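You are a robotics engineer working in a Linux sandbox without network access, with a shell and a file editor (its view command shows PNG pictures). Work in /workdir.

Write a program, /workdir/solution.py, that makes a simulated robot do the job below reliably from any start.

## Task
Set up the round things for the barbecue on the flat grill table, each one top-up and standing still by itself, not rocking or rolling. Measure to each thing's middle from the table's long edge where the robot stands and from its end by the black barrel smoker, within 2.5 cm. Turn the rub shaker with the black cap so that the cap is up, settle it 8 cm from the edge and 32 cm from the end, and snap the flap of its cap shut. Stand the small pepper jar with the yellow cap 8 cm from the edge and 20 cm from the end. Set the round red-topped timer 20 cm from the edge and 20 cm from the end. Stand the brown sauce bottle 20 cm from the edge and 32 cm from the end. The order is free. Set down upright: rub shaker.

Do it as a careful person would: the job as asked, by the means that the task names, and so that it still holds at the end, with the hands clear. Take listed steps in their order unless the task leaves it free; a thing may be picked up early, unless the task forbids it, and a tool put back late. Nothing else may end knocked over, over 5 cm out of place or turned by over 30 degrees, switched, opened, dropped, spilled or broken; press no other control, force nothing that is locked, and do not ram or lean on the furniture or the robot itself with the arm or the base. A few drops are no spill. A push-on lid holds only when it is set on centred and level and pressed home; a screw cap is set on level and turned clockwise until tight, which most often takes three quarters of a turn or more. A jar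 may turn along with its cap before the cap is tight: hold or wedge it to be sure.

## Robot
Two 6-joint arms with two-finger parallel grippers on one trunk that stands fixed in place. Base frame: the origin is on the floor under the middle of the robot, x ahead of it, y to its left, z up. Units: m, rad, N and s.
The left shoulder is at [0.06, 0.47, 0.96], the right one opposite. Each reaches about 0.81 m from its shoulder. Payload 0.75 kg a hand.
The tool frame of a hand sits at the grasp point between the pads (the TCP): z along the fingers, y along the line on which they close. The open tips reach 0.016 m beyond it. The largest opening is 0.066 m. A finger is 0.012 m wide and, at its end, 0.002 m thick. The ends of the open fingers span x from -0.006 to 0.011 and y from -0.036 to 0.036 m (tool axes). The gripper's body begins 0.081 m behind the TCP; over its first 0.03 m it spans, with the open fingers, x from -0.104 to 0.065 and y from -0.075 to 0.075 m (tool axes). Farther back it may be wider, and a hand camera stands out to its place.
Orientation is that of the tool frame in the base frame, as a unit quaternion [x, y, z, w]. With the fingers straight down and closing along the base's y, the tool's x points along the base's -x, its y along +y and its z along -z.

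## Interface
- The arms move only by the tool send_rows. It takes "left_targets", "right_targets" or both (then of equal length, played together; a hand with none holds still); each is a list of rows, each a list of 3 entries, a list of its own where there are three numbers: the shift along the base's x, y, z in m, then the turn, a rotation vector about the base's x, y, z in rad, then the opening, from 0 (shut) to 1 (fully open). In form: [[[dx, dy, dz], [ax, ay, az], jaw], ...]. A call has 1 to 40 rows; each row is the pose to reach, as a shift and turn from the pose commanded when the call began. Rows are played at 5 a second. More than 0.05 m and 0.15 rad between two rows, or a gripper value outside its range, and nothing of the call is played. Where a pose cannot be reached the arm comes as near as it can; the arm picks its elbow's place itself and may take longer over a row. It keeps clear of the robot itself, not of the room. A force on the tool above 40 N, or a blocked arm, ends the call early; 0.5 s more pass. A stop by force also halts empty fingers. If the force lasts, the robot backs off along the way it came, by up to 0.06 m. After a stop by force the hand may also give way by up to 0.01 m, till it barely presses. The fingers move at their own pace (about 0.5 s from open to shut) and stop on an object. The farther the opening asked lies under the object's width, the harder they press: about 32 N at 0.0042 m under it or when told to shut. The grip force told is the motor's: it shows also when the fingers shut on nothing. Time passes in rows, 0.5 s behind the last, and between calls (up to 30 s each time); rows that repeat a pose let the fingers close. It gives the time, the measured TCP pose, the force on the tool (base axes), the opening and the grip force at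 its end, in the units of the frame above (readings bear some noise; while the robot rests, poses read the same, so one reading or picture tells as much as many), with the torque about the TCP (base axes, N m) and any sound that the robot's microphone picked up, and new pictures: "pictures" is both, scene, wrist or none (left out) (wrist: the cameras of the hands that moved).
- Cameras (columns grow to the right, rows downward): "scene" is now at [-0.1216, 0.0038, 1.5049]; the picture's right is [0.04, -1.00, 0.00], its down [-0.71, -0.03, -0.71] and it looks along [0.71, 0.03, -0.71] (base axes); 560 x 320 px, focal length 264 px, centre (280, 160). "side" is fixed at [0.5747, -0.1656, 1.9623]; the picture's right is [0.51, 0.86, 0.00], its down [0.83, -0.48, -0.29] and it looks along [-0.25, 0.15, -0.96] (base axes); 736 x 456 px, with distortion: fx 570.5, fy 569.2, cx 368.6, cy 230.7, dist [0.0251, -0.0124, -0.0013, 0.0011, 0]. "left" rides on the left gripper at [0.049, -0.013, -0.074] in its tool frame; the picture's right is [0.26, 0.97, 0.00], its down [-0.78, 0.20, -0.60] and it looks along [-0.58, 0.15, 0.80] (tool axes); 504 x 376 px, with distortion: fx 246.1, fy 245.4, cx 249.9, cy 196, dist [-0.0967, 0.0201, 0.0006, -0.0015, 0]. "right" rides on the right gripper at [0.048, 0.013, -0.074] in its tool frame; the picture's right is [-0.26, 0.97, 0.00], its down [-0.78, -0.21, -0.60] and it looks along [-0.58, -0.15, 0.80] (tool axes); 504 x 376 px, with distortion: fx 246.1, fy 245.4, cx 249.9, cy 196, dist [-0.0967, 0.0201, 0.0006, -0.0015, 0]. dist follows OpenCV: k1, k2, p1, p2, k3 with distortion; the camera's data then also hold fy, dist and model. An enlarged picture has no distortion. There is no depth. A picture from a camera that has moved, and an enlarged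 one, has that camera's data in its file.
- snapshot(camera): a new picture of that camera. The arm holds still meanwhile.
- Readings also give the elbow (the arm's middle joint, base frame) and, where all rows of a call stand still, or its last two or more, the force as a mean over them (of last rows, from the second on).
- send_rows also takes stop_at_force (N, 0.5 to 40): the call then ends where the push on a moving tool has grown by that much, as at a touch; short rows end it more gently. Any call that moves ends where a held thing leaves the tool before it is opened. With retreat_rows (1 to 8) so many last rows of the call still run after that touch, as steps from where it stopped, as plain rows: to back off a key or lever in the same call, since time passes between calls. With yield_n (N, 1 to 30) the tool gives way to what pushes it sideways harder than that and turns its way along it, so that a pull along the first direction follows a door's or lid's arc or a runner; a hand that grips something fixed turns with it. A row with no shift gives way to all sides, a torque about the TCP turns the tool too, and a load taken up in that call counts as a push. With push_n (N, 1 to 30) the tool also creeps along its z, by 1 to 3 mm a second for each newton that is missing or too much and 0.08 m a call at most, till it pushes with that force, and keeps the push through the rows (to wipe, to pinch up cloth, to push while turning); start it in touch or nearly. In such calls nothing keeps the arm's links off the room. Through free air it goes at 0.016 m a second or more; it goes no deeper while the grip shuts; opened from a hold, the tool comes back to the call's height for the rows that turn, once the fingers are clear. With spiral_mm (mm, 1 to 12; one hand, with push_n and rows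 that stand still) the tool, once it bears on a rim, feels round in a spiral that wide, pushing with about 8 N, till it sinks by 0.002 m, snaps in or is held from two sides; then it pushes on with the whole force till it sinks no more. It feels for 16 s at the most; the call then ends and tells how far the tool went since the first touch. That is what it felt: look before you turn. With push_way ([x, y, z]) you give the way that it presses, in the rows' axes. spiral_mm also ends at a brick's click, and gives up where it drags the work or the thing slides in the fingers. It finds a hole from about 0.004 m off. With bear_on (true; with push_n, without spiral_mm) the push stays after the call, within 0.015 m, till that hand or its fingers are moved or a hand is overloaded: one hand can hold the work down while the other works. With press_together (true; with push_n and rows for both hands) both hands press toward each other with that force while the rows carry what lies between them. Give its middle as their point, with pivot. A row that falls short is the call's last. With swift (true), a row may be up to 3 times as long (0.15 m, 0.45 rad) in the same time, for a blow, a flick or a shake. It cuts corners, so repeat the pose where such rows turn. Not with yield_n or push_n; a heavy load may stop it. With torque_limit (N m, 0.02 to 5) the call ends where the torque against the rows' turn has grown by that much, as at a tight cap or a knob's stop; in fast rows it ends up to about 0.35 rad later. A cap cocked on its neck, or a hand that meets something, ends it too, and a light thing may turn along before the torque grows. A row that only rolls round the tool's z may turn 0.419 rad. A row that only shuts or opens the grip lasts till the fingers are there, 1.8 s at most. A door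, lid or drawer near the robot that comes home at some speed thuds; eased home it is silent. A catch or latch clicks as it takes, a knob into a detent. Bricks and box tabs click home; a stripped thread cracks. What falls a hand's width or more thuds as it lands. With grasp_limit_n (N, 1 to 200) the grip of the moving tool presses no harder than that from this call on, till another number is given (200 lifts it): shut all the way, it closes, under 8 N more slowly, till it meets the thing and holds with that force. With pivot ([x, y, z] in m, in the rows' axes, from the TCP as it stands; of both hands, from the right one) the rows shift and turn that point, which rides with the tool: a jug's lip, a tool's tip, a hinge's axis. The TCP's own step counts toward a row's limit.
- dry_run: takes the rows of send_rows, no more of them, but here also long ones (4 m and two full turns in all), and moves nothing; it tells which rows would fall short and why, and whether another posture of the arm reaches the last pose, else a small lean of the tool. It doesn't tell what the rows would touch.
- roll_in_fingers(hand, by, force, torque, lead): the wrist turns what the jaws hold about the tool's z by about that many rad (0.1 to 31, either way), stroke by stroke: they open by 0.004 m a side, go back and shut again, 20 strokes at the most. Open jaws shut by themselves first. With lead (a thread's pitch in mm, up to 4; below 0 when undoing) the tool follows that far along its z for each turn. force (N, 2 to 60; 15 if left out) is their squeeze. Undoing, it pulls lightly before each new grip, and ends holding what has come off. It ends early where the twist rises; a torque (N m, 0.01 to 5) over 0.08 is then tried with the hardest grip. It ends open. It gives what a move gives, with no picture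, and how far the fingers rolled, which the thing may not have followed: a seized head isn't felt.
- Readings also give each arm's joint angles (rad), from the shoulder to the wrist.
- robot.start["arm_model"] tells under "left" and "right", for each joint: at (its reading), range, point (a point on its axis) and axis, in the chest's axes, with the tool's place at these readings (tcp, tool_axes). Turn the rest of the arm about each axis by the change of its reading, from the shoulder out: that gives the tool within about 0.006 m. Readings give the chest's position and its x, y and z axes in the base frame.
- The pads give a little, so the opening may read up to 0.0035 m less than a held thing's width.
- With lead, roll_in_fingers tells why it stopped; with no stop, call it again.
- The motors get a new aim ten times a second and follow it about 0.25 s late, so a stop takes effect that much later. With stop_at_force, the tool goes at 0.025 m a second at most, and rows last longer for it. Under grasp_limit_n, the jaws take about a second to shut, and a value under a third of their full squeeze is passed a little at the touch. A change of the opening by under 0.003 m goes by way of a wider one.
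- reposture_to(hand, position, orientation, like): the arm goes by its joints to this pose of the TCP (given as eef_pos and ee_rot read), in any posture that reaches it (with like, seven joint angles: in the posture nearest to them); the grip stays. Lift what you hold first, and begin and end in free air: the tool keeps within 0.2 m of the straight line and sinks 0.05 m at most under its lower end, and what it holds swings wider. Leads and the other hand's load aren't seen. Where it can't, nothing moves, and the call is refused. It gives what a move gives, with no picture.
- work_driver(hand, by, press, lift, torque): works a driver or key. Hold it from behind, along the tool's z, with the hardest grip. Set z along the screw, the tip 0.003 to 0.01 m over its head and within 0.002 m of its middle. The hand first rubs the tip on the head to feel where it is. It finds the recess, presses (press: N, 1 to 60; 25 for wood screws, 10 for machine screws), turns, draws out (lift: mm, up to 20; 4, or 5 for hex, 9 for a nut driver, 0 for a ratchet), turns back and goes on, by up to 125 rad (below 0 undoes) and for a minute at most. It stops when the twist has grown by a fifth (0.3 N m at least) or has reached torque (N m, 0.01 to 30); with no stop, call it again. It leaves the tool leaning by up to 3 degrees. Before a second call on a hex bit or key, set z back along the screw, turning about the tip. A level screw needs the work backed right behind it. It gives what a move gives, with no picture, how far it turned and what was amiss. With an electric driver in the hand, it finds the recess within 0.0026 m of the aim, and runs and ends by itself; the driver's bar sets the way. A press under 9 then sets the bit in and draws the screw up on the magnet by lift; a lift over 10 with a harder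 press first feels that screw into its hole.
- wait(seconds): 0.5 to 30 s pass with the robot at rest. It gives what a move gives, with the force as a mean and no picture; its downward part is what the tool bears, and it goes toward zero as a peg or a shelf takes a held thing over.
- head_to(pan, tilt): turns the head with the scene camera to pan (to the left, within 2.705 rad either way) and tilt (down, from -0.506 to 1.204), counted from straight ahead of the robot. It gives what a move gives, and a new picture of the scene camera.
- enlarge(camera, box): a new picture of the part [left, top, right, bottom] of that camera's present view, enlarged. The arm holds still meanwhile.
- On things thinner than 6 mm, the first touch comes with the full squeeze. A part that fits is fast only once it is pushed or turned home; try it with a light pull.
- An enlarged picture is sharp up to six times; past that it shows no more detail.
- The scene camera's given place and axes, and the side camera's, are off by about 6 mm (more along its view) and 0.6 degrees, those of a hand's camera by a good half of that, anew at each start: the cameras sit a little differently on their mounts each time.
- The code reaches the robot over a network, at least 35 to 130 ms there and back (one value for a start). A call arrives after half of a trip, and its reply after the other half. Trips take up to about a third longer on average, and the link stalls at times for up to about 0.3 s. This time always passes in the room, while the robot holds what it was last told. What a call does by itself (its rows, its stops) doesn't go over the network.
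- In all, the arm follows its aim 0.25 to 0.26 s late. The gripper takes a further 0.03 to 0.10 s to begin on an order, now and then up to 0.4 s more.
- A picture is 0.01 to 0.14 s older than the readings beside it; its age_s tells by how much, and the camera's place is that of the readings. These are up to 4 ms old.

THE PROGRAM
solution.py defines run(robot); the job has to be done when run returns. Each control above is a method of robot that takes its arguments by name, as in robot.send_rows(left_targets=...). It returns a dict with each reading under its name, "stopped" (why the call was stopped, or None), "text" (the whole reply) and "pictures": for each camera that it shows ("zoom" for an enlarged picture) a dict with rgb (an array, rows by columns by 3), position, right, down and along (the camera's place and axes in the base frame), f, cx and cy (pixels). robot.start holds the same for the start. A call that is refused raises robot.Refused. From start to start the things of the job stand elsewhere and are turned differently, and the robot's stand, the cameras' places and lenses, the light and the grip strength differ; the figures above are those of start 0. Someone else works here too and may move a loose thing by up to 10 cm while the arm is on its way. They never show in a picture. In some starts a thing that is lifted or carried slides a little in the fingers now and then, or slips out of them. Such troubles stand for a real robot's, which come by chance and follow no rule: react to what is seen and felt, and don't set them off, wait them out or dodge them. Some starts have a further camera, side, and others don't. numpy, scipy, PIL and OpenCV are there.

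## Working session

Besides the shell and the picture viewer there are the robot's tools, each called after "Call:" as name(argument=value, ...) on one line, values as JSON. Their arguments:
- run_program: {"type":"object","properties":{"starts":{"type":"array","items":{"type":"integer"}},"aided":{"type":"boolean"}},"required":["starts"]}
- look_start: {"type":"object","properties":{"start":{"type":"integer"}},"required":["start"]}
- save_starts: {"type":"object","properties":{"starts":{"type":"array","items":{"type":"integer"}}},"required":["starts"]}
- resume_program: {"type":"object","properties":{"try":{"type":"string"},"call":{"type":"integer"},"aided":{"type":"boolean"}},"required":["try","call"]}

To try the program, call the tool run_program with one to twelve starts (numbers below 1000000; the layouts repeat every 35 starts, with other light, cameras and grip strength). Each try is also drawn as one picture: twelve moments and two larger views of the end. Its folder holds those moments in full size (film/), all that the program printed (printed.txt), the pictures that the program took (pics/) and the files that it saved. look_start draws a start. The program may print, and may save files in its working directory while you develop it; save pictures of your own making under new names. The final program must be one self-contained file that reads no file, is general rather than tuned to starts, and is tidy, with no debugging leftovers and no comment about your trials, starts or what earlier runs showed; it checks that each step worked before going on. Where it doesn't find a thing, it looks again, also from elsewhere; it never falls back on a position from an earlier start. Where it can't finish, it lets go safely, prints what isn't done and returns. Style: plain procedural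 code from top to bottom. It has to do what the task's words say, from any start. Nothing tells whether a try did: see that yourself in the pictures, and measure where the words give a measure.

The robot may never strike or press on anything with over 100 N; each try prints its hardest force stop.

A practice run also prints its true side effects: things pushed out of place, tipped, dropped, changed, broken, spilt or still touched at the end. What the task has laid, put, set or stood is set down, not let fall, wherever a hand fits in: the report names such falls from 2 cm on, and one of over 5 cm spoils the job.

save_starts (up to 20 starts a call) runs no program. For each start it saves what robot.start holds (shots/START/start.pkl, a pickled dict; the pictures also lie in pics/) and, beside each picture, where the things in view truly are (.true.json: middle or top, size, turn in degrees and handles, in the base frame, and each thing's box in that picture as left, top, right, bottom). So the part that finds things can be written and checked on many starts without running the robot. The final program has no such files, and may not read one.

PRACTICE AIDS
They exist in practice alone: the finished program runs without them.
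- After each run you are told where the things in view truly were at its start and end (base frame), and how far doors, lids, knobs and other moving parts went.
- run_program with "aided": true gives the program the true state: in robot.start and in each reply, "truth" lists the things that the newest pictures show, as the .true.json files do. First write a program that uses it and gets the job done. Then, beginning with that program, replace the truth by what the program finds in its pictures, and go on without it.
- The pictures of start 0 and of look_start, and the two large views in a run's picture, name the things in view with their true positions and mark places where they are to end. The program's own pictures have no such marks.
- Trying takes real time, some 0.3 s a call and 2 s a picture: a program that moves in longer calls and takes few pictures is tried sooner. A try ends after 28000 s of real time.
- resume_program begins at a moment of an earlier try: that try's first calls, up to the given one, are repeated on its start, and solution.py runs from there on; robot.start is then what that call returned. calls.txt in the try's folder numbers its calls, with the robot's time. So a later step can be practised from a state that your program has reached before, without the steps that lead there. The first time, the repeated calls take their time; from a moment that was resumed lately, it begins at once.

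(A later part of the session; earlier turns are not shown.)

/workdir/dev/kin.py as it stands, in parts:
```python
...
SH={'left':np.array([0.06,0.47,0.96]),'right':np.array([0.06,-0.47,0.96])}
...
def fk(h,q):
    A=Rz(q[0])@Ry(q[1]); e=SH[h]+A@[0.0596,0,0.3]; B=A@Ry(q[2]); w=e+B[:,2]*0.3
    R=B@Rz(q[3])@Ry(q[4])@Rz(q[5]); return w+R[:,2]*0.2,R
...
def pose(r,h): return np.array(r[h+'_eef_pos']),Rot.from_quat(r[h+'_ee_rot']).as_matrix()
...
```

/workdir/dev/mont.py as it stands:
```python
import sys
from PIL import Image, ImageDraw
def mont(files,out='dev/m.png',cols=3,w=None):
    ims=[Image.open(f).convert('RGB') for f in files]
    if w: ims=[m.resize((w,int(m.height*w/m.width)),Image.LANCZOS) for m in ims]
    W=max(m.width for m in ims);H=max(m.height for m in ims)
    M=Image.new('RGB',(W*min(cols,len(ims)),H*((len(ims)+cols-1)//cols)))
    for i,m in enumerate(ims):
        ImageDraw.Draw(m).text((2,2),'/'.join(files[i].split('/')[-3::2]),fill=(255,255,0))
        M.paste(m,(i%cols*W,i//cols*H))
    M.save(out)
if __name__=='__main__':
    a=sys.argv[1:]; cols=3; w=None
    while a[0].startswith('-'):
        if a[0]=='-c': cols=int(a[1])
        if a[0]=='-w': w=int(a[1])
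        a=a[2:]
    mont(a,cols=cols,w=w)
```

```bash
cd /workdir; cat > dev/idj.py <<'E'
import pickle,glob,sys,numpy as np
sys.path.insert(0,'dev'); from kin import *
import matplotlib
E
cat > dev/idj.py <<'E'
import pickle,glob,sys,numpy as np
sys.path.insert(0,'dev'); from kin import *
np.set_printoptions(precision=4,suppress=True,linewidth=200)
for f in sorted(glob.glob('runs/00[56]*/log.pkl')):
    L=pickle.load(open(f,'rb'))
    for h in SH:
        l=[x for x in L if x[0]==h]
        print(f,h,sum(x[7] is not None for x in l),sum(x[8] for x in l))
        qc=np.array([x[1] for x in l]);q0=np.array([x[2] for x in l]);q=np.array([x[3] for x in l])
        e=qc-q; mv=q-q0
        tq=[]
        for x in l:
            p,R=fk(h,x[3]); J=np.array([np.r_[(fk(h,x[3]+d)[0]-p)/1e-5,Rot.from_matrix(fk(h,x[3]+d)[1]@R.T).as_rotvec()/1e-5] for d in np.eye(6)*1e-5])
            tq.append(J@np.r_[x[4],x[5]])
        tq=np.array(tq)
        for j in range(6):
            a=mv[:,j]>0.006;b=mv[:,j]<-0.006
            k=np.polyfit(tq[:,j],e[:,j],1)
            print(j,'pos %.4f+-%.4f neg %.4f+-%.4f'%(e[a,j].mean(),e[a,j].std(),e[b,j].mean(),e[b,j].std()),'e~tq',k,'res %.4f'%np.std(e[:,j]-np.polyval(k,tq[:,j])), 'tq+- %.2f %.2f'%(tq[a,j].mean(),tq[b,j].mean()))
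E
python3 dev/idj.py
```

```text
runs/005_start5/log.pkl left 0 0
0 pos 0.0025+-0.0044 neg -0.0035+-0.0041 e~tq [-0.0004 -0.0007] res 0.0050 tq+- -0.30 -0.09
1 pos 0.0044+-0.0037 neg -0.0288+-0.0079 e~tq [-0.0014 -0.0096] res 0.0155 tq+- 0.85 0.81
2 pos -0.0051+-0.0064 neg -0.0179+-0.0064 e~tq [-0.0016 -0.0101] res 0.0056 tq+- -3.07 4.65
3 pos 0.0104+-0.0111 neg -0.0012+-0.0116 e~tq [-0.0078  0.0057] res 0.0138 tq+- 0.08 0.22
4 pos 0.0106+-0.0047 neg 0.0013+-0.0051 e~tq [0.0001 0.0061] res 0.0067 tq+- 0.62 0.56
5 pos -0.0064+-0.0127 neg -0.0041+-0.0093 e~tq [ 0.0547 -0.0063] res 0.0119 tq+- 0.00 0.01
runs/005_start5/log.pkl right 0 0
0 pos 0.0002+-0.0036 neg -0.0056+-0.0028 e~tq [-0.0011 -0.0029] res 0.0042 tq+- -0.69 0.45
1 pos 0.0045+-0.0026 neg -0.0290+-0.0051 e~tq [-0.0019 -0.0092] res 0.0155 tq+- 0.75 1.39
2 pos -0.0067+-0.0049 neg -0.0217+-0.0056 e~tq [-0.0019 -0.0145] res 0.0057 tq+- -3.63 3.83
3 pos 0.0098+-0.0126 neg 0.0087+-0.0130 e~tq [0.007  0.0091] res 0.0125 tq+- -0.01 0.05
4 pos 0.0180+-0.0031 neg 0.0078+-0.0049 e~tq [-0.0002  0.0116] res 0.0064 tq+- 0.36 0.74
5 pos -0.0057+-0.0114 neg -0.0105+-0.0139 e~tq [-0.0418 -0.008 ] res 0.0123 tq+- -0.01 0.02
runs/005_start8/log.pkl left 0 0
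0 pos -0.0069+-0.0064 neg -0.0114+-0.0047 e~tq [ 0.0011 -0.009 ] res 0.0060 tq+- -0.13 -0.19
1 pos 0.0042+-0.0052 neg -0.0248+-0.0069 e~tq [-0.0002 -0.0093] res 0.0141 tq+- 0.98 0.60
2 pos 0.0002+-0.0107 neg -0.0128+-0.0090 e~tq [-0.0015 -0.0056] res 0.0092 tq+- -4.03 5.07
3 pos 0.0325+-0.0222 neg 0.0184+-0.0207 e~tq [-0.0082  0.0259] res 0.0217 tq+- 0.09 0.00
4 pos 0.0059+-0.0073 neg -0.0068+-0.0104 e~tq [-0.0004 -0.0005] res 0.0102 tq+- 0.49 0.44
5 pos -0.0262+-0.0239 neg -0.0251+-0.0181 e~tq [ 0.1108 -0.0252] res 0.0203 tq+- -0.01 0.02
runs/005_start8/log.pkl right 0 0
0 pos 0.0005+-0.0043 neg -0.0046+-0.0041 e~tq [-0.0007 -0.0022] res 0.0048 tq+- -0.88 0.36
1 pos 0.0032+-0.0048 neg -0.0267+-0.0061 e~tq [-0.002  -0.0082] res 0.0144 tq+- 1.07 1.82
2 pos -0.0082+-0.0078 neg -0.0199+-0.0112 e~tq [-0.0013 -0.0132] res 0.0098 tq+- -4.00 4.90
3 pos 0.0088+-0.0140 neg 0.0020+-0.0126 e~tq [0.0068 0.0065] res 0.0143 tq+- 0.01 0.07
4 pos 0.0166+-0.0056 neg 0.0047+-0.0056 e~tq [-0.0004  0.0094] res 0.0078 tq+- 1.03 0.94
5 pos -0.0023+-0.0141 neg -0.0084+-0.0142 e~tq [ 0.0131 -0.0052] res 0.0140 tq+- -0.03 0.02
```

```bash
cd /workdir; cat > dev/idj2.py <<'E'
import pickle,glob,sys,numpy as np
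sys.path.insert(0,'dev'); from kin import *
np.set_printoptions(precision=2,suppress=True,linewidth=200)
L=pickle.load(open('runs/005_start8/log.pkl','rb'))
for x in L[:45]:
    h,qc,q0,q=x[:4]
    p,R=fk(h,q);pc,Rc=fk(h,qc)
    print(q, ((q-q0)*1e3).round().astype(int), ((qc-q)*1e3).round().astype(int), ((pc-p)*1e3).round().astype(int),(Rot.from_matrix(Rc@R.T).as_rotvec()*1e3).round().astype(int),x[6])
E
python3 dev/idj2.py; cat runs/005_start8/calls.txt | head -12 | tr '\n' ';'
```

```text
[-0.58  0.08  1.37 -0.57  1.21  0.04] [ 274  121  234 -571 -839  896] [ 0  7 -5  2 -4  2] [ 2 -1 -1] [ 1 -3  1] 0
[-0.6   0.09  1.37 -0.56  1.2   0.04] [-25   2  -2  14  -5   0] [ -5  -1 -22  12   3 -10] [ 1 -1  8] [ -3 -18   3] 1
[-0.63  0.09  1.36 -0.56  1.25  0.07] [-26   0  -7  -4  50  29] [-10 -12 -15   5   5   1] [-4 -2 10] [ -9 -22 -13] 0
[-0.34 -0.24  1.46  0.28  1.05  0.54] [ 288 -322   92  843 -202  470] [-19 -25  16  48 -15 -42] [-5  1  8] [  2 -38  18] 1
[-0.32 -0.26  1.42  0.3   1.05  0.49] [ 23 -28 -40  16  -4 -53] [-16 -18 -10  39  -7 -38] [-5  1 15] [ -9 -44  19] 0
[-0.34 -0.27  1.38  0.3   1.05  0.48] [-25  -1 -38   2   2  -8] [-18 -19 -10  33  -5 -29] [-7  0 15] [ -9 -42  10] 1
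[-0.12 -0.28  1.78  0.41  1.35 -0.  ] [ 220  -18  405  110  298 -485] [-10 -19  13  22   5 -31] [-5  1  3] [ 11 -15  20] 0
[-0.14 -0.28  1.8   0.38  1.32 -0.01] [-16  -1  15 -30 -29  -6] [ -6 -16   9  12 -10 -17] [-1  0  3] [  4 -23   5] 1
[-0.15 -0.29  1.83  0.31  1.32  0.05] [ -7  -2  32 -73   0  58] [-18  -5   8  19   0 -26] [-1 -2  0] [11 -7  6] 0
[-0.62  0.11  1.44 -0.58  1.12  0.51] [-471  392 -396 -888 -194  459] [ -8   1 -10   8 -16  -5] [ 2 -4  4] [ -7 -19   4] 1
[-0.67  0.11  1.42 -0.55  1.12  0.45] [-54   2 -14  26  -5 -56] [-14  -5 -14  13  -3 -14] [-2 -4  7] [ -4 -15  -1] 0
[-0.72  0.13  1.43 -0.58  1.12  0.47] [-47  25  12 -28   3  16] [-14   5   2  16  -6 -13] [-3 -3 -4] [13 -1 -2] 1
[-0.07  0.36  1.15  0.25  1.08 -0.07] [ 647  225 -286  831  -40 -533] [ -2   2 -14  20   3 -18] [2 2 5] [ 10 -15  14] 0
[-0.04  0.36  1.16  0.3   1.09 -0.1 ] [ 35   3  14  52   7 -34] [ -3  -6  -2  17  11 -19] [-2  2  4] [ 7 -3 17] 1
[-0.09  0.42  1.16  0.28  1.1  -0.11] [-54  63   1 -23  11 -11] [ -9   1  -7  13   6 -15] [ 0 -3  2] [ 5 -5  5] 0
[-0.07 -0.12  1.4  -0.15  1.25  0.14] [  16 -539  233 -429  148  253] [-14 -18  -8  15   2 -17] [-4 -3 10] [  3 -22   3] 1
[-0.01 -0.07  1.37 -0.14  1.23  0.15] [ 70  49 -23  10 -23   4] [-11  14 -28  20  -2 -22] [ 5 -1  5] [  7 -13  12] 0
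[-0.05  0.02  1.33 -0.14  1.24  0.12] [-49  83 -46  -5  11 -32] [-13   5 -20  13   7 -16] [ 1 -4  5] [ 5 -6  2] 1
[-0.01 -0.14  1.53  0.02  0.51  0.6 ] [  44 -160  206  166 -730  485] [-14 -33  13  64 -16 -58] [-9 -1 14] [  7 -38  15] 0
[-0.02 -0.15  1.54  0.04  0.5   0.6 ] [ -9  -4   4  24 -10   4] [-18 -27  -3  70 -19 -67] [-7 -3 19] [  3 -51  13] 1
[-0.04 -0.16  1.48  0.05  0.45  0.59] [-25 -15 -54   7 -42 -18] [-20 -33   0  84 -22 -79] [-11  -2  21] [  0 -58  14] 0
[-0.19 -0.27  1.64  0.17  1.02 -0.54] [ -144  -103   153   116   567 -1125] [-14 -18   2  13   7 -20] [-5 -2  6] [ -4 -11   4] 1
[-0.21 -0.27  1.64  0.17  1.03 -0.57] [-18   0   0  -2  10 -32] [-10  -5 -11  12   7 -18] [-1 -2  6] [ -3 -12   7] 0
[-0.19 -0.28  1.61  0.18  1.05 -0.59] [ 19 -11 -29  10  20 -17] [ -2 -13 -17   5   4 -10] [-2  1 12] [ -7 -26   7] 1
[-0.65  0.34  0.79 -0.46  0.85 -0.49] [-459  618 -817 -635 -201  101] [ -3   5 -26  -5   9  -2] [-3 -2  7] [-11  -6  -8] 0
[-0.65  0.3   0.81 -0.44  0.83 -0.49] [ -2 -45  21  17 -16  -3] [ -2 -21 -22  12   7 -11] [-8  6 20] [-18 -28   4] 1
[-0.63  0.27  0.82 -0.43  0.81 -0.55] [ 16 -30   9  13 -29 -56] [  1 -28 -13   7   9 -10] [-9  8 20] [-19 -23   4] 0
[-0.51 -0.22  1.72  0.34  0.51  0.21] [ 124 -489  905  769 -294  754] [-14 -26   5  58   2 -56] [-6  2 11] [ -8 -28  13] 1
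[-0.49 -0.19  1.65  0.33  0.47  0.25] [ 19  34 -75  -7 -38  43] [-14   4 -11  75  -4 -75] [ 1 -1  7] [ -7 -22  17] 0
[-0.54 -0.18  1.64  0.36  0.47  0.21] [-52   3  -7  32   2 -42] [-14 -19   4  67  -3 -65] [-5  1 10] [ -9 -28  13] 1
[-0.12  0.18  1.15  0.14  0.89 -0.54] [ 421  363 -497 -224  415 -752] [ -2   4 -18   7   8 -13] [1 0 5] [-5 -7  8] 0
[-0.09  0.18  1.17  0.1   0.91 -0.56] [ 33   0  28 -40  16 -22] [  0  -9 -13   4  15 -10] [-3  1  9] [-5 -8  9] 1
[-0.06  0.2   1.16  0.09  0.91 -0.52] [ 29  24 -14  -7   2  43] [ -2   7 -28   9  15  -6] [1 0 7] [ 4 -8  5] 0
[-0.13  0.06  1.35 -0.14  0.47  0.61] [ -69 -143  190 -237 -440 1135] [-16 -35  12  56 -21 -54] [-10  -2  17] [ -3 -41  11] 1
[-0.15  0.08  1.31 -0.18  0.47  0.64] [-27  25 -42 -35   7  31] [-10  -7  -1  43  -7 -44] [-2 -1  5] [ -2 -11  11] 0
[-0.18  0.1   1.31 -0.12  0.48  0.68] [-28  15   0  63   3  33] [ -9   0   4  41 -10 -38] [ 0 -1  0] [ 3 -5 10] 1
[-0.56  0.16  0.99 -0.27  1.44  0.56] [-383   58 -316 -152  962 -117] [-5  3 -8 11 -3 -6] [ 1 -1  2] [  2 -10   5] 0
[-0.56  0.17  0.95 -0.25  1.4   0.55] [ 10  14 -42  19 -39 -15] [ -7  -2  -1  21 -19 -13] [ 3 -1  3] [ -1 -21  16] 1
[-0.57  0.25  0.89 -0.22  1.43  0.55] [-16  77 -57  25  28   7] [-10   1  -8  19 -10  -5] [ 1 -2  3] [  3 -21   4] 0
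[-0.47  0.16  1.18  0.21  0.67  0.06] [ 105  -87  286  429 -755 -493] [-11 -33   5  44  -4 -43] [-9  3 19] [-14 -36  16] 1
[-0.47  0.16  1.18  0.23  0.67  0.04] [ -2   0   0  24   0 -14] [-15 -31  -3  45   8 -43] [-9  2 19] [-11 -31  15] 0
[-0.44  0.13  1.19  0.26  0.73  0.01] [ 30 -27  11  34  57 -35] [ -4 -28  -3  27  11 -28] [-8  5 16] [-10 -24  18] 1
[-0.49  0.25  1.21  0.49  1.31 -0.32] [ -56  117   19  225  578 -329] [ -7  17 -16  12  18 -16] [ 1 -2 -3] [10  6 16] 0
[-0.46  0.27  1.2   0.49  1.35 -0.24] [ 30  23 -11   1  38  78] [ -2   8 -22  13  15  -9] [2 1 4] [ 7 -8 13] 1
[-0.43  0.27  1.19  0.48  1.33 -0.25] [ 31  -2  -3 -14 -15  -5] [  3  -1 -17   8  -1 -11] [3 2 8] [ -6 -23  13] 0
1 4.4 s send_rows;2 5.6 s send_rows;3 6.8 s send_rows;4 11.3 s send_rows;5 12.6 s send_rows;6 13.8 s send_rows;7 16.6 s send_rows;8 17.8 s send_rows;9 18.9 s send_rows;10 23.5 s send_rows;11 24.7 s send_rows;12 25.8 s send_rows;
```

```bash
cd /workdir; cat > dev/cams.py <<'E'
import pickle,sys,numpy as np
sys.path.insert(0,'dev'); from kin import *
np.set_printoptions(precision=3,suppress=True,linewidth=200)
for s in range(25):
    d=pickle.load(open(f'shots/{s}/start.pkl','rb'))
    out=[s]
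    for h in SH:
        p,R=pose(d,h); c=d['pictures'][h]
        out+=[R.T@(c['position']-p),R.T@c['along'],R.T@c['right']] if h=='left' else [R.T@(c['position']-p)]
    c=d['pictures']['left'];sc=d['pictures']['scene']
    print(*out,c['f'],c['rgb'].shape[:2],c.get('dist',[0,0])[:2],sc['position'],sc['f'],sc['rgb'].shape[:2],sc.get('dist'))
E
python3 dev/cams.py; python3 dev/mont.py -c 4 -w 400 shots/{1,2,3,4,5,6,7,8,9,10,11,12}/pics/000_left.png
```

```text
0 [ 0.049 -0.013 -0.074] [-0.575  0.152  0.804] [0.255 0.967 0.   ] [ 0.048  0.013 -0.074] 246.1 (376, 504) [-0.097  0.02 ] [-0.122  0.004  1.505] 264.0 (320, 560) None
1 [ 0.049 -0.013 -0.074] [-0.576  0.154  0.803] [ 0.256  0.967 -0.002] [ 0.049  0.013 -0.074] 246.1 (376, 504) [-0.097  0.02 ] [-0.127 -0.024  1.502] 193.2 (320, 560) None
2 [ 0.049 -0.012 -0.074] [-0.578  0.154  0.801] [0.258 0.966 0.001] [ 0.048  0.013 -0.074] 246.1 (376, 504) [-0.097  0.02 ] [-0.127 -0.007  1.493] 263.7 (320, 560) None
3 [ 0.049 -0.013 -0.074] [-0.578  0.152  0.802] [0.256 0.967 0.001] [ 0.049  0.013 -0.074] 246.1 (376, 504) [-0.097  0.02 ] [-0.128  0.003  1.496] 255.4 (320, 560) None
4 [ 0.049 -0.013 -0.074] [-0.577  0.153  0.802] [0.257 0.966 0.001] [ 0.049  0.013 -0.074] 246.1 (376, 504) [-0.097  0.02 ] [-0.119  0.005  1.509] 252.0 (320, 560) None
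5 [ 0.049 -0.012 -0.074] [-0.577  0.152  0.802] [0.256 0.967 0.001] [ 0.048  0.013 -0.073] 246.1 (376, 504) [-0.097  0.02 ] [-0.12   0.007  1.508] 212.3 (320, 560) None
6 [ 0.048 -0.014 -0.074] [-0.578  0.154  0.802] [ 0.255  0.967 -0.002] [ 0.049  0.013 -0.074] 246.1 (376, 504) [-0.097  0.02 ] [-0.123 -0.017  1.505] 230.8 (320, 560) None
7 [ 0.047 -0.013 -0.072] [-0.578  0.155  0.801] [ 0.256  0.967 -0.001] [ 0.049  0.013 -0.074] 246.1 (376, 504) [-0.097  0.02 ] [-0.131  0.011  1.493] 193.1 (320, 560) None
8 [ 0.048 -0.012 -0.073] [-0.577  0.154  0.802] [ 0.256  0.967 -0.001] [ 0.049  0.013 -0.074] 246.1 (376, 504) [-0.097  0.02 ] [-0.128 -0.004  1.496] 211.7 (320, 560) None
9 [ 0.049 -0.013 -0.074] [-0.576  0.152  0.803] [0.255 0.967 0.   ] [ 0.049  0.013 -0.074] 246.1 (376, 504) [-0.097  0.02 ] [-0.129  0.003  1.494] 224.2 (320, 560) None
10 [ 0.048 -0.014 -0.074] [-0.576  0.152  0.803] [0.256 0.967 0.001] [ 0.049  0.013 -0.074] 246.1 (376, 504) [-0.097  0.02 ] [-0.126 -0.021  1.503] 260.8 (320, 560) None
11 [ 0.049 -0.013 -0.074] [-0.577  0.153  0.802] [0.257 0.966 0.   ] [ 0.049  0.013 -0.074] 246.1 (376, 504) [-0.097  0.02 ] [-0.121  0.001  1.506] 251.0 (320, 560) None
12 [ 0.049 -0.013 -0.074] [-0.58   0.153  0.8  ] [ 0.254  0.967 -0.   ] [ 0.048  0.013 -0.074] 246.1 (376, 504) [-0.097  0.02 ] [-0.129  0.024  1.498] 216.9 (320, 560) None
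13 [ 0.048 -0.012 -0.074] [-0.575  0.154  0.803] [ 0.257  0.966 -0.001] [ 0.048  0.013 -0.073] 246.1 (376, 504) [-0.097  0.02 ] [-0.129 -0.001  1.494] 235.0 (320, 560) None
14 [ 0.049 -0.013 -0.074] [-0.576  0.154  0.803] [ 0.256  0.967 -0.002] [ 0.048  0.013 -0.073] 246.1 (376, 504) [-0.097  0.02 ] [-0.133  0.014  1.491] 191.8 (320, 560) None
15 [ 0.049 -0.012 -0.074] [-0.576  0.151  0.803] [0.254 0.967 0.   ] [ 0.048  0.013 -0.073] 246.1 (376, 504) [-0.097  0.02 ] [-0.13  -0.02   1.496] 250.9 (320, 560) None
16 [ 0.048 -0.013 -0.074] [-0.576  0.152  0.803] [ 0.254  0.967 -0.001] [ 0.049  0.013 -0.074] 246.1 (376, 504) [-0.097  0.02 ] [-0.125 -0.025  1.506] 236.0 (320, 560) None
17 [ 0.049 -0.013 -0.074] [-0.577  0.153  0.802] [0.256 0.967 0.   ] [ 0.048  0.013 -0.073] 246.1 (376, 504) [-0.097  0.02 ] [-0.128 -0.035  1.506] 235.4 (320, 560) None
18 [ 0.049 -0.013 -0.074] [-0.578  0.154  0.802] [ 0.256  0.967 -0.001] [ 0.049  0.013 -0.074] 246.1 (376, 504) [-0.097  0.02 ] [-0.122  0.007  1.505] 206.9 (320, 560) None
19 [ 0.049 -0.013 -0.074] [-0.577  0.154  0.802] [ 0.256  0.967 -0.001] [ 0.049  0.013 -0.074] 246.1 (376, 504) [-0.097  0.02 ] [-0.121  0.015  1.509] 209.2 (320, 560) None
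20 [ 0.048 -0.013 -0.074] [-0.577  0.152  0.802] [0.255 0.967 0.001] [ 0.049  0.013 -0.074] 246.1 (376, 504) [-0.097  0.02 ] [-0.128 -0.009  1.496] 207.9 (320, 560) None
21 [ 0.049 -0.013 -0.074] [-0.579  0.154  0.801] [ 0.255  0.967 -0.001] [ 0.049  0.013 -0.073] 246.1 (376, 504) [-0.097  0.02 ] [-0.124  0.003  1.501] 257.1 (320, 560) None
22 [ 0.047 -0.013 -0.071] [-0.577  0.155  0.802] [ 0.257  0.967 -0.002] [ 0.049  0.013 -0.073] 246.1 (376, 504) [-0.097  0.02 ] [-0.13  -0.01   1.493] 241.3 (320, 560) None
23 [ 0.049 -0.013 -0.074] [-0.578  0.154  0.802] [0.258 0.966 0.001] [ 0.048  0.013 -0.073] 246.1 (376, 504) [-0.097  0.02 ] [-0.125 -0.007  1.5  ] 216.5 (320, 560) None
24 [ 0.049 -0.012 -0.074] [-0.579  0.152  0.801] [0.254 0.967 0.001] [ 0.048  0.013 -0.074] 246.1 (376, 504) [-0.097  0.02 ] [-0.128 -0.024  1.5  ] 241.6 (320, 560) None
```

View /workdir/dev/m.png

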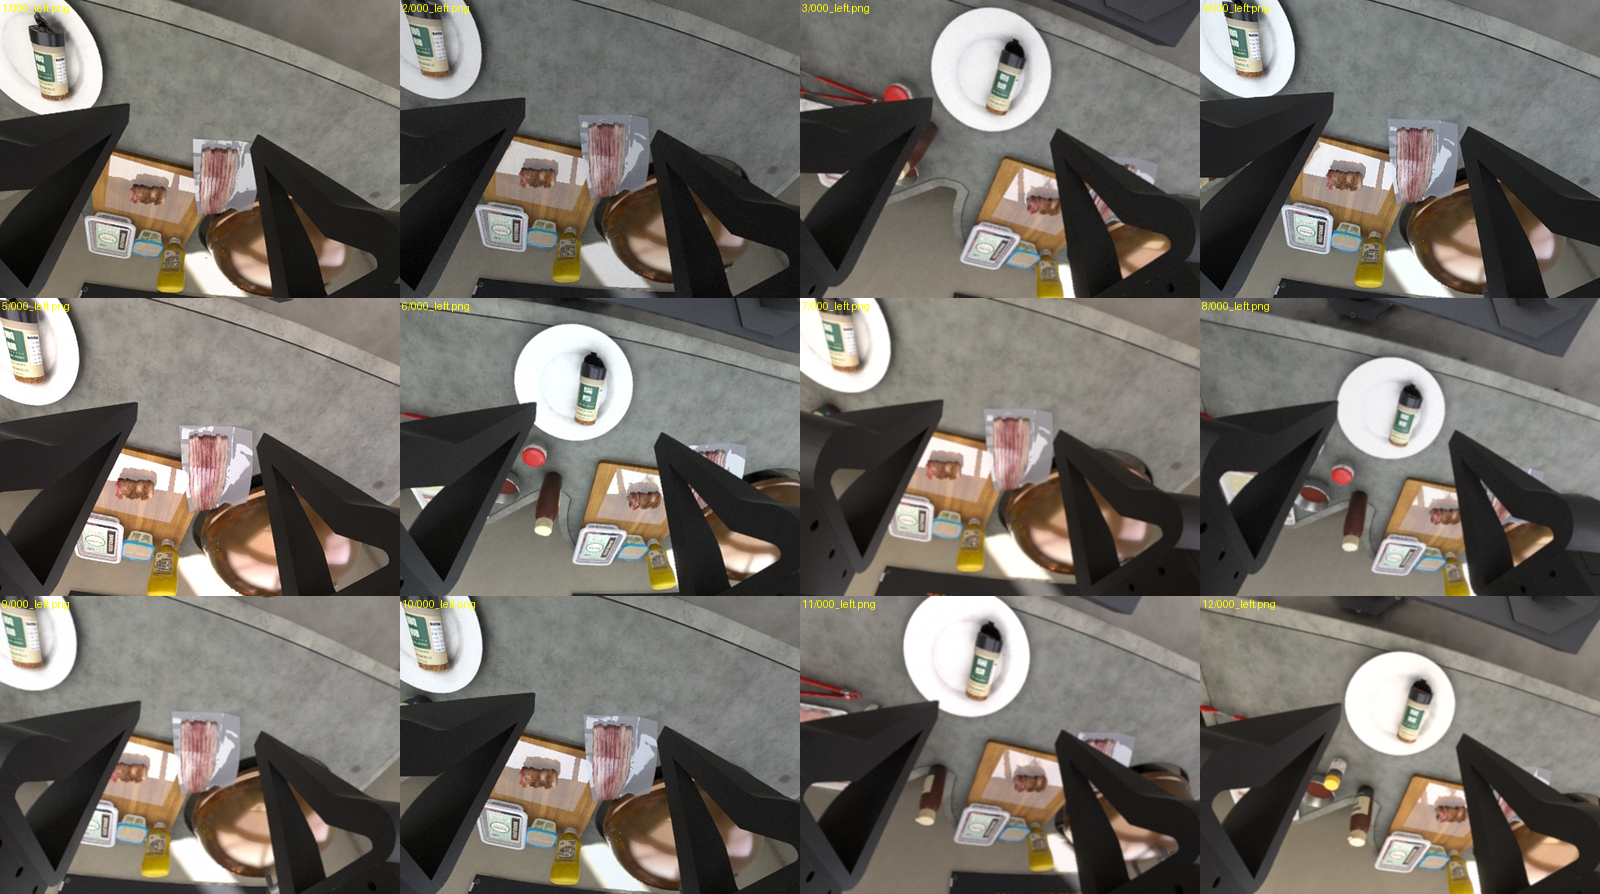

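```bash
cd /workdir; cat > dev/util.py <<'E'
import json,cv2,numpy as np,pickle,glob
from PIL import Image
np.set_printoptions(precision=4,suppress=True,linewidth=200)
def load(f):
    f=f.replace('.png','').replace('.json','')
    d=json.load(open(f+'.json')); d['rgb']=np.array(Image.open(f+'.png').convert('RGB'))
    for k in ('position','right','down','along'): d[k]=np.array(d[k])
    return d
def truth(s):
    th={}
    for f in glob.glob(f'/workdir/shots/{s}/pics/*.true.json'):
        for t in json.load(open(f))['things']: th[t['name']]=t
    return th
def tile(ims,cols,out='/workdir/dev/m.png'):
    W=max(m.shape[1] for m in ims);H=max(m.shape[0] for m in ims)
    M=np.zeros((H*((len(ims)+cols-1)//cols),W*min(cols,len(ims)),3),np.uint8)
    for i,m in enumerate(ims): M[i//cols*H:i//cols*H+m.shape[0],i%cols*W:i%cols*W+m.shape[1]]=m if m.ndim==3 else m[...,None]
    Image.fromarray(M).save(out)
E
cat > dev/prof.py <<'E'
import sys; sys.path.insert(0,'dev')
from util import *
def pr(p,X):
    d=X-p['position']; z=d@p['along']; return np.stack([p['cx']+p['f']*(d@p['right'])/z,p['cy']+p['f']*(d@p['down'])/z],-1)
def rect(p,c,a,zr,S=4000):
    v=p['position']-c; s=np.cross(a,v); s/=np.linalg.norm(s)
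    z,x=np.meshgrid(np.arange(zr[1],zr[0],-1/S),np.arange(-.045,.045,1/S),indexing='ij')
    uv=pr(p,c+z[...,None]*a+x[...,None]*s).astype(np.float32)
    im=cv2.remap(p['rgb'],uv[...,0],uv[...,1],cv2.INTER_CUBIC)
    im=(255*(im/255.)**.75).astype(np.uint8)
    for zz in np.arange(-0.02,0.22,0.01):
        y=int(round((zr[1]-zz)*S)); cv2.line(im,(0,y),(30,y),(0,255,255),1); cv2.line(im,(330,y),(360,y),(0,255,255),1); cv2.putText(im,'%d'%round(zz*1e3),(0,y-2),0,.4,(255,255,0))
    for xx in np.arange(-.04,.041,.01):
        x=int(round((xx+.045)*S)); im[::8,x]=(0,255,255)
    return im
Z=np.array([0,0,1.]); r='runs/003_start0/pics/'
off=np.array([0,0,0.])
ims=[rect(load(r+'005_zoom'),np.array([.722,.189,.8]),Z,(-.04,.23)),rect(load(r+'003_zoom'),np.array([.632,.103,.8]),Z,(-.04,.23)),rect(load(r+'004_zoom'),np.array([.541,.063,.8]),Z,(-.04,.23)),rect(load(r+'002_zoom'),np.array([.4815,.293,.834]),np.array([-1,.02,0]),(-.04,.23))]
tile(ims,4)
E
python3 dev/prof.py
```

```text
(no output)
```

View /workdir/dev/m.png

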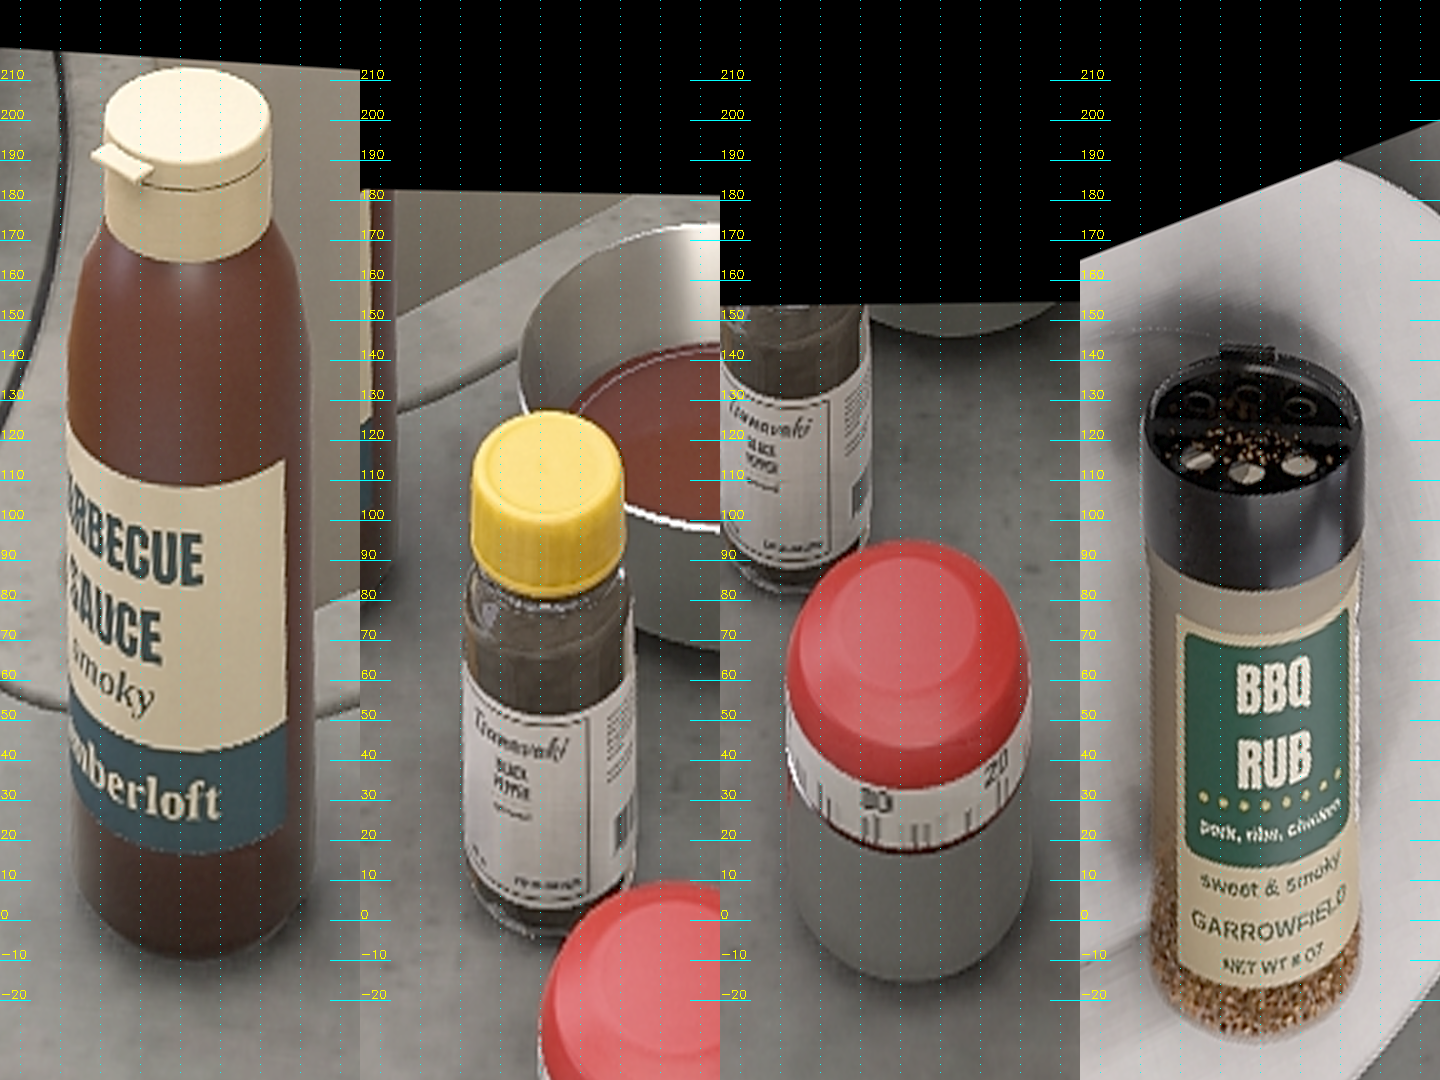

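```bash
cd /workdir; cat > dev/top.py <<'E'
import sys; sys.path.insert(0,'dev')
from util import *
def pr(p,X):
    d=X-p['position']; z=d@p['along']; return np.stack([p['cx']+p['f']*(d@p['right'])/z,p['cy']+p['f']*(d@p['down'])/z],-1)
def top(p,edge,end,S=1500):
    x,y=np.meshgrid(np.arange(edge+.3,edge-.1,-1/S),np.arange(end+.42,end-.1,-1/S),indexing='ij')
    uv=pr(p,np.stack([x,y,x*0+.8],-1)).astype(np.float32)
    im=cv2.remap(p['rgb'],uv[...,0],uv[...,1],cv2.INTER_CUBIC)
    im=(255*(im/255.)**.75).astype(np.uint8)
    im[int(.3*S),::10]=(255,255,0); im[::10,int(.42*S)]=(255,255,0)
    return im
ims=[top(load('runs/003_start0/pics/006_zoom'),.25,-.28),top(load('shots/0/pics/000_side'),.25,-.28),top(load('shots/5/pics/000_scene'),.2,-.43),top(load('shots/16/pics/000_scene'),.2,-.63)]
tile(ims,2)
E
python3 dev/top.py
```

```text
(no output)
```

View /workdir/dev/m.png

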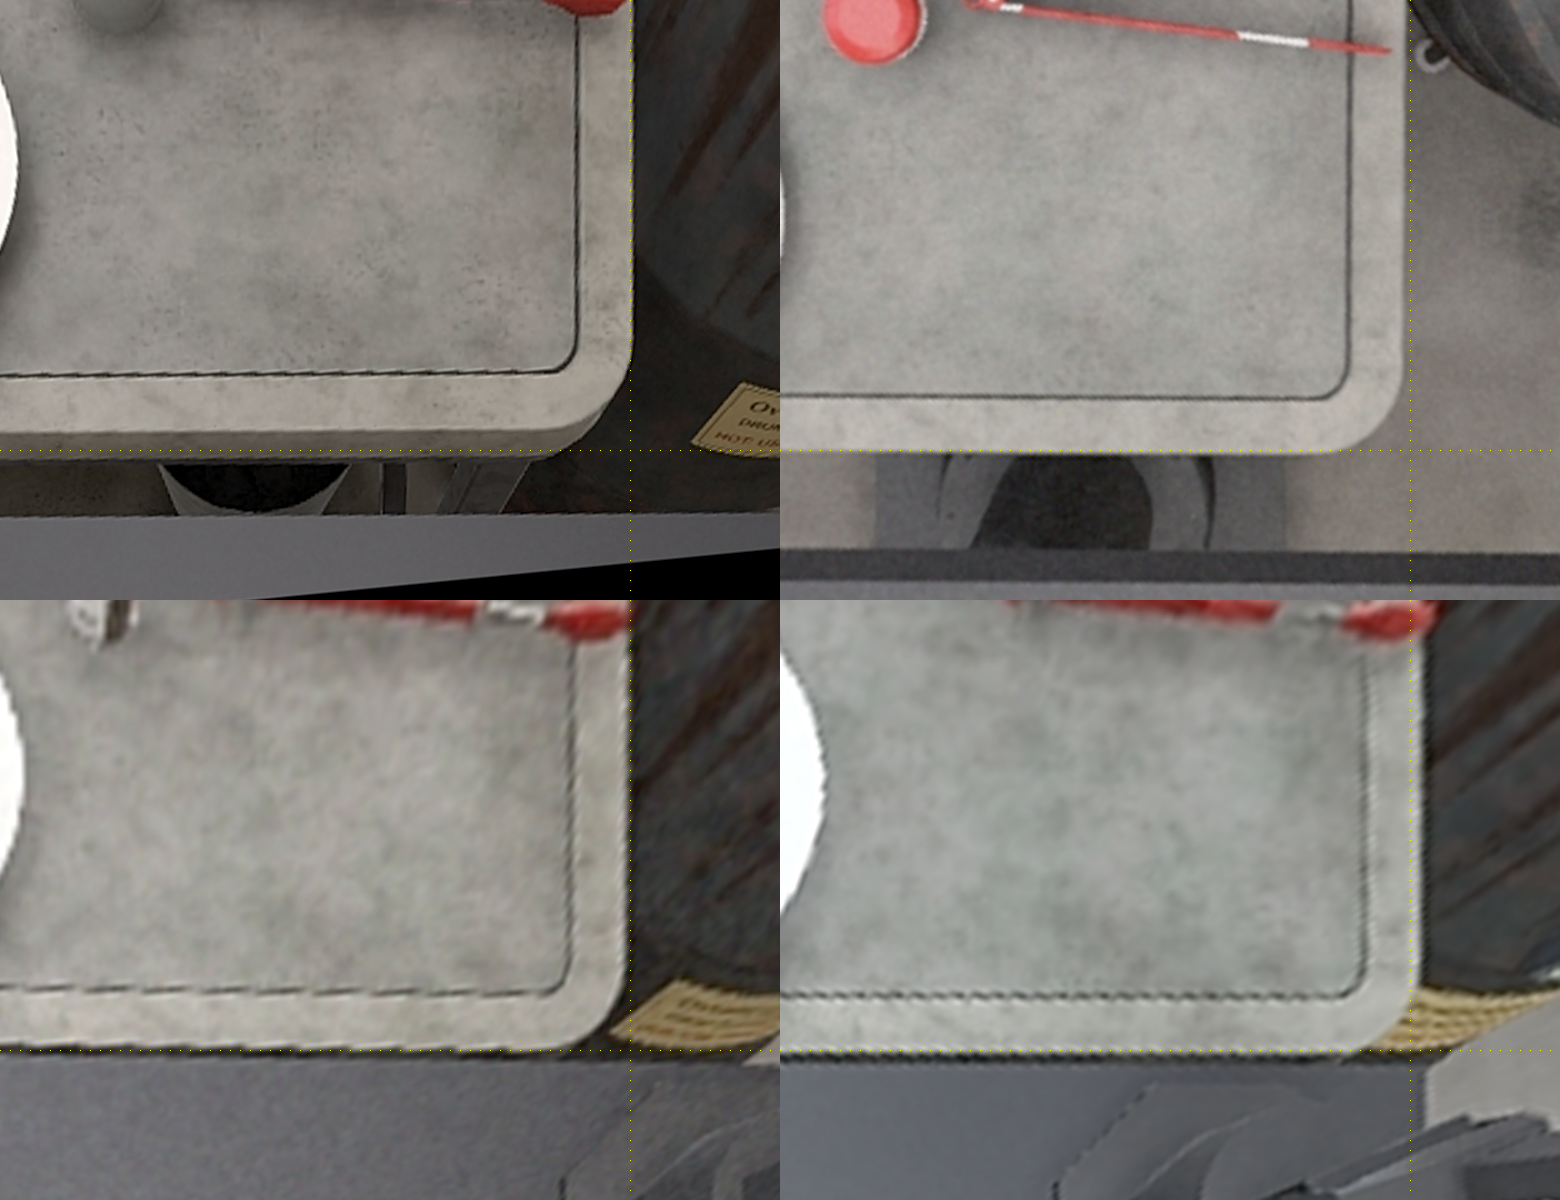

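```bash
cd /workdir; cat > dev/fing.py <<'E'
import sys; sys.path.insert(0,'dev')
from util import *
from kin import pose
def und(p):
    K=np.array([[p['f'],0,p['cx']-.5],[0,p['fy'],p['cy']-.5],[0,0,1]]); K2=K.copy(); K2[1,1]=p['f']
    return cv2.undistort(p['rgb'],K,np.array(p['dist'],float),None,K2)
ims=[]
for h in ('left','right'):
    A=np.stack([und(load(f'shots/{s}/pics/000_{h}')) for s in range(25)]).astype(float)
    m=np.median(A,0) if h=='right' else A[1]
    m=(255*(m/255)**.55).astype(np.uint8); m=cv2.resize(m,None,fx=2,fy=2,interpolation=cv2.INTER_CUBIC)
    for x in range(0,504,50): m[::6,2*x]=(0,255,0); cv2.putText(m,str(x),(2*x,12),0,.45,(255,255,0))
    for y in range(0,376,50): m[2*y,::6]=(0,255,0); cv2.putText(m,str(y),(0,2*y),0,.45,(255,255,0))
    ims.append(m)
tile(ims,1)
E
python3 dev/fing.py
```

```text
(no output)
```

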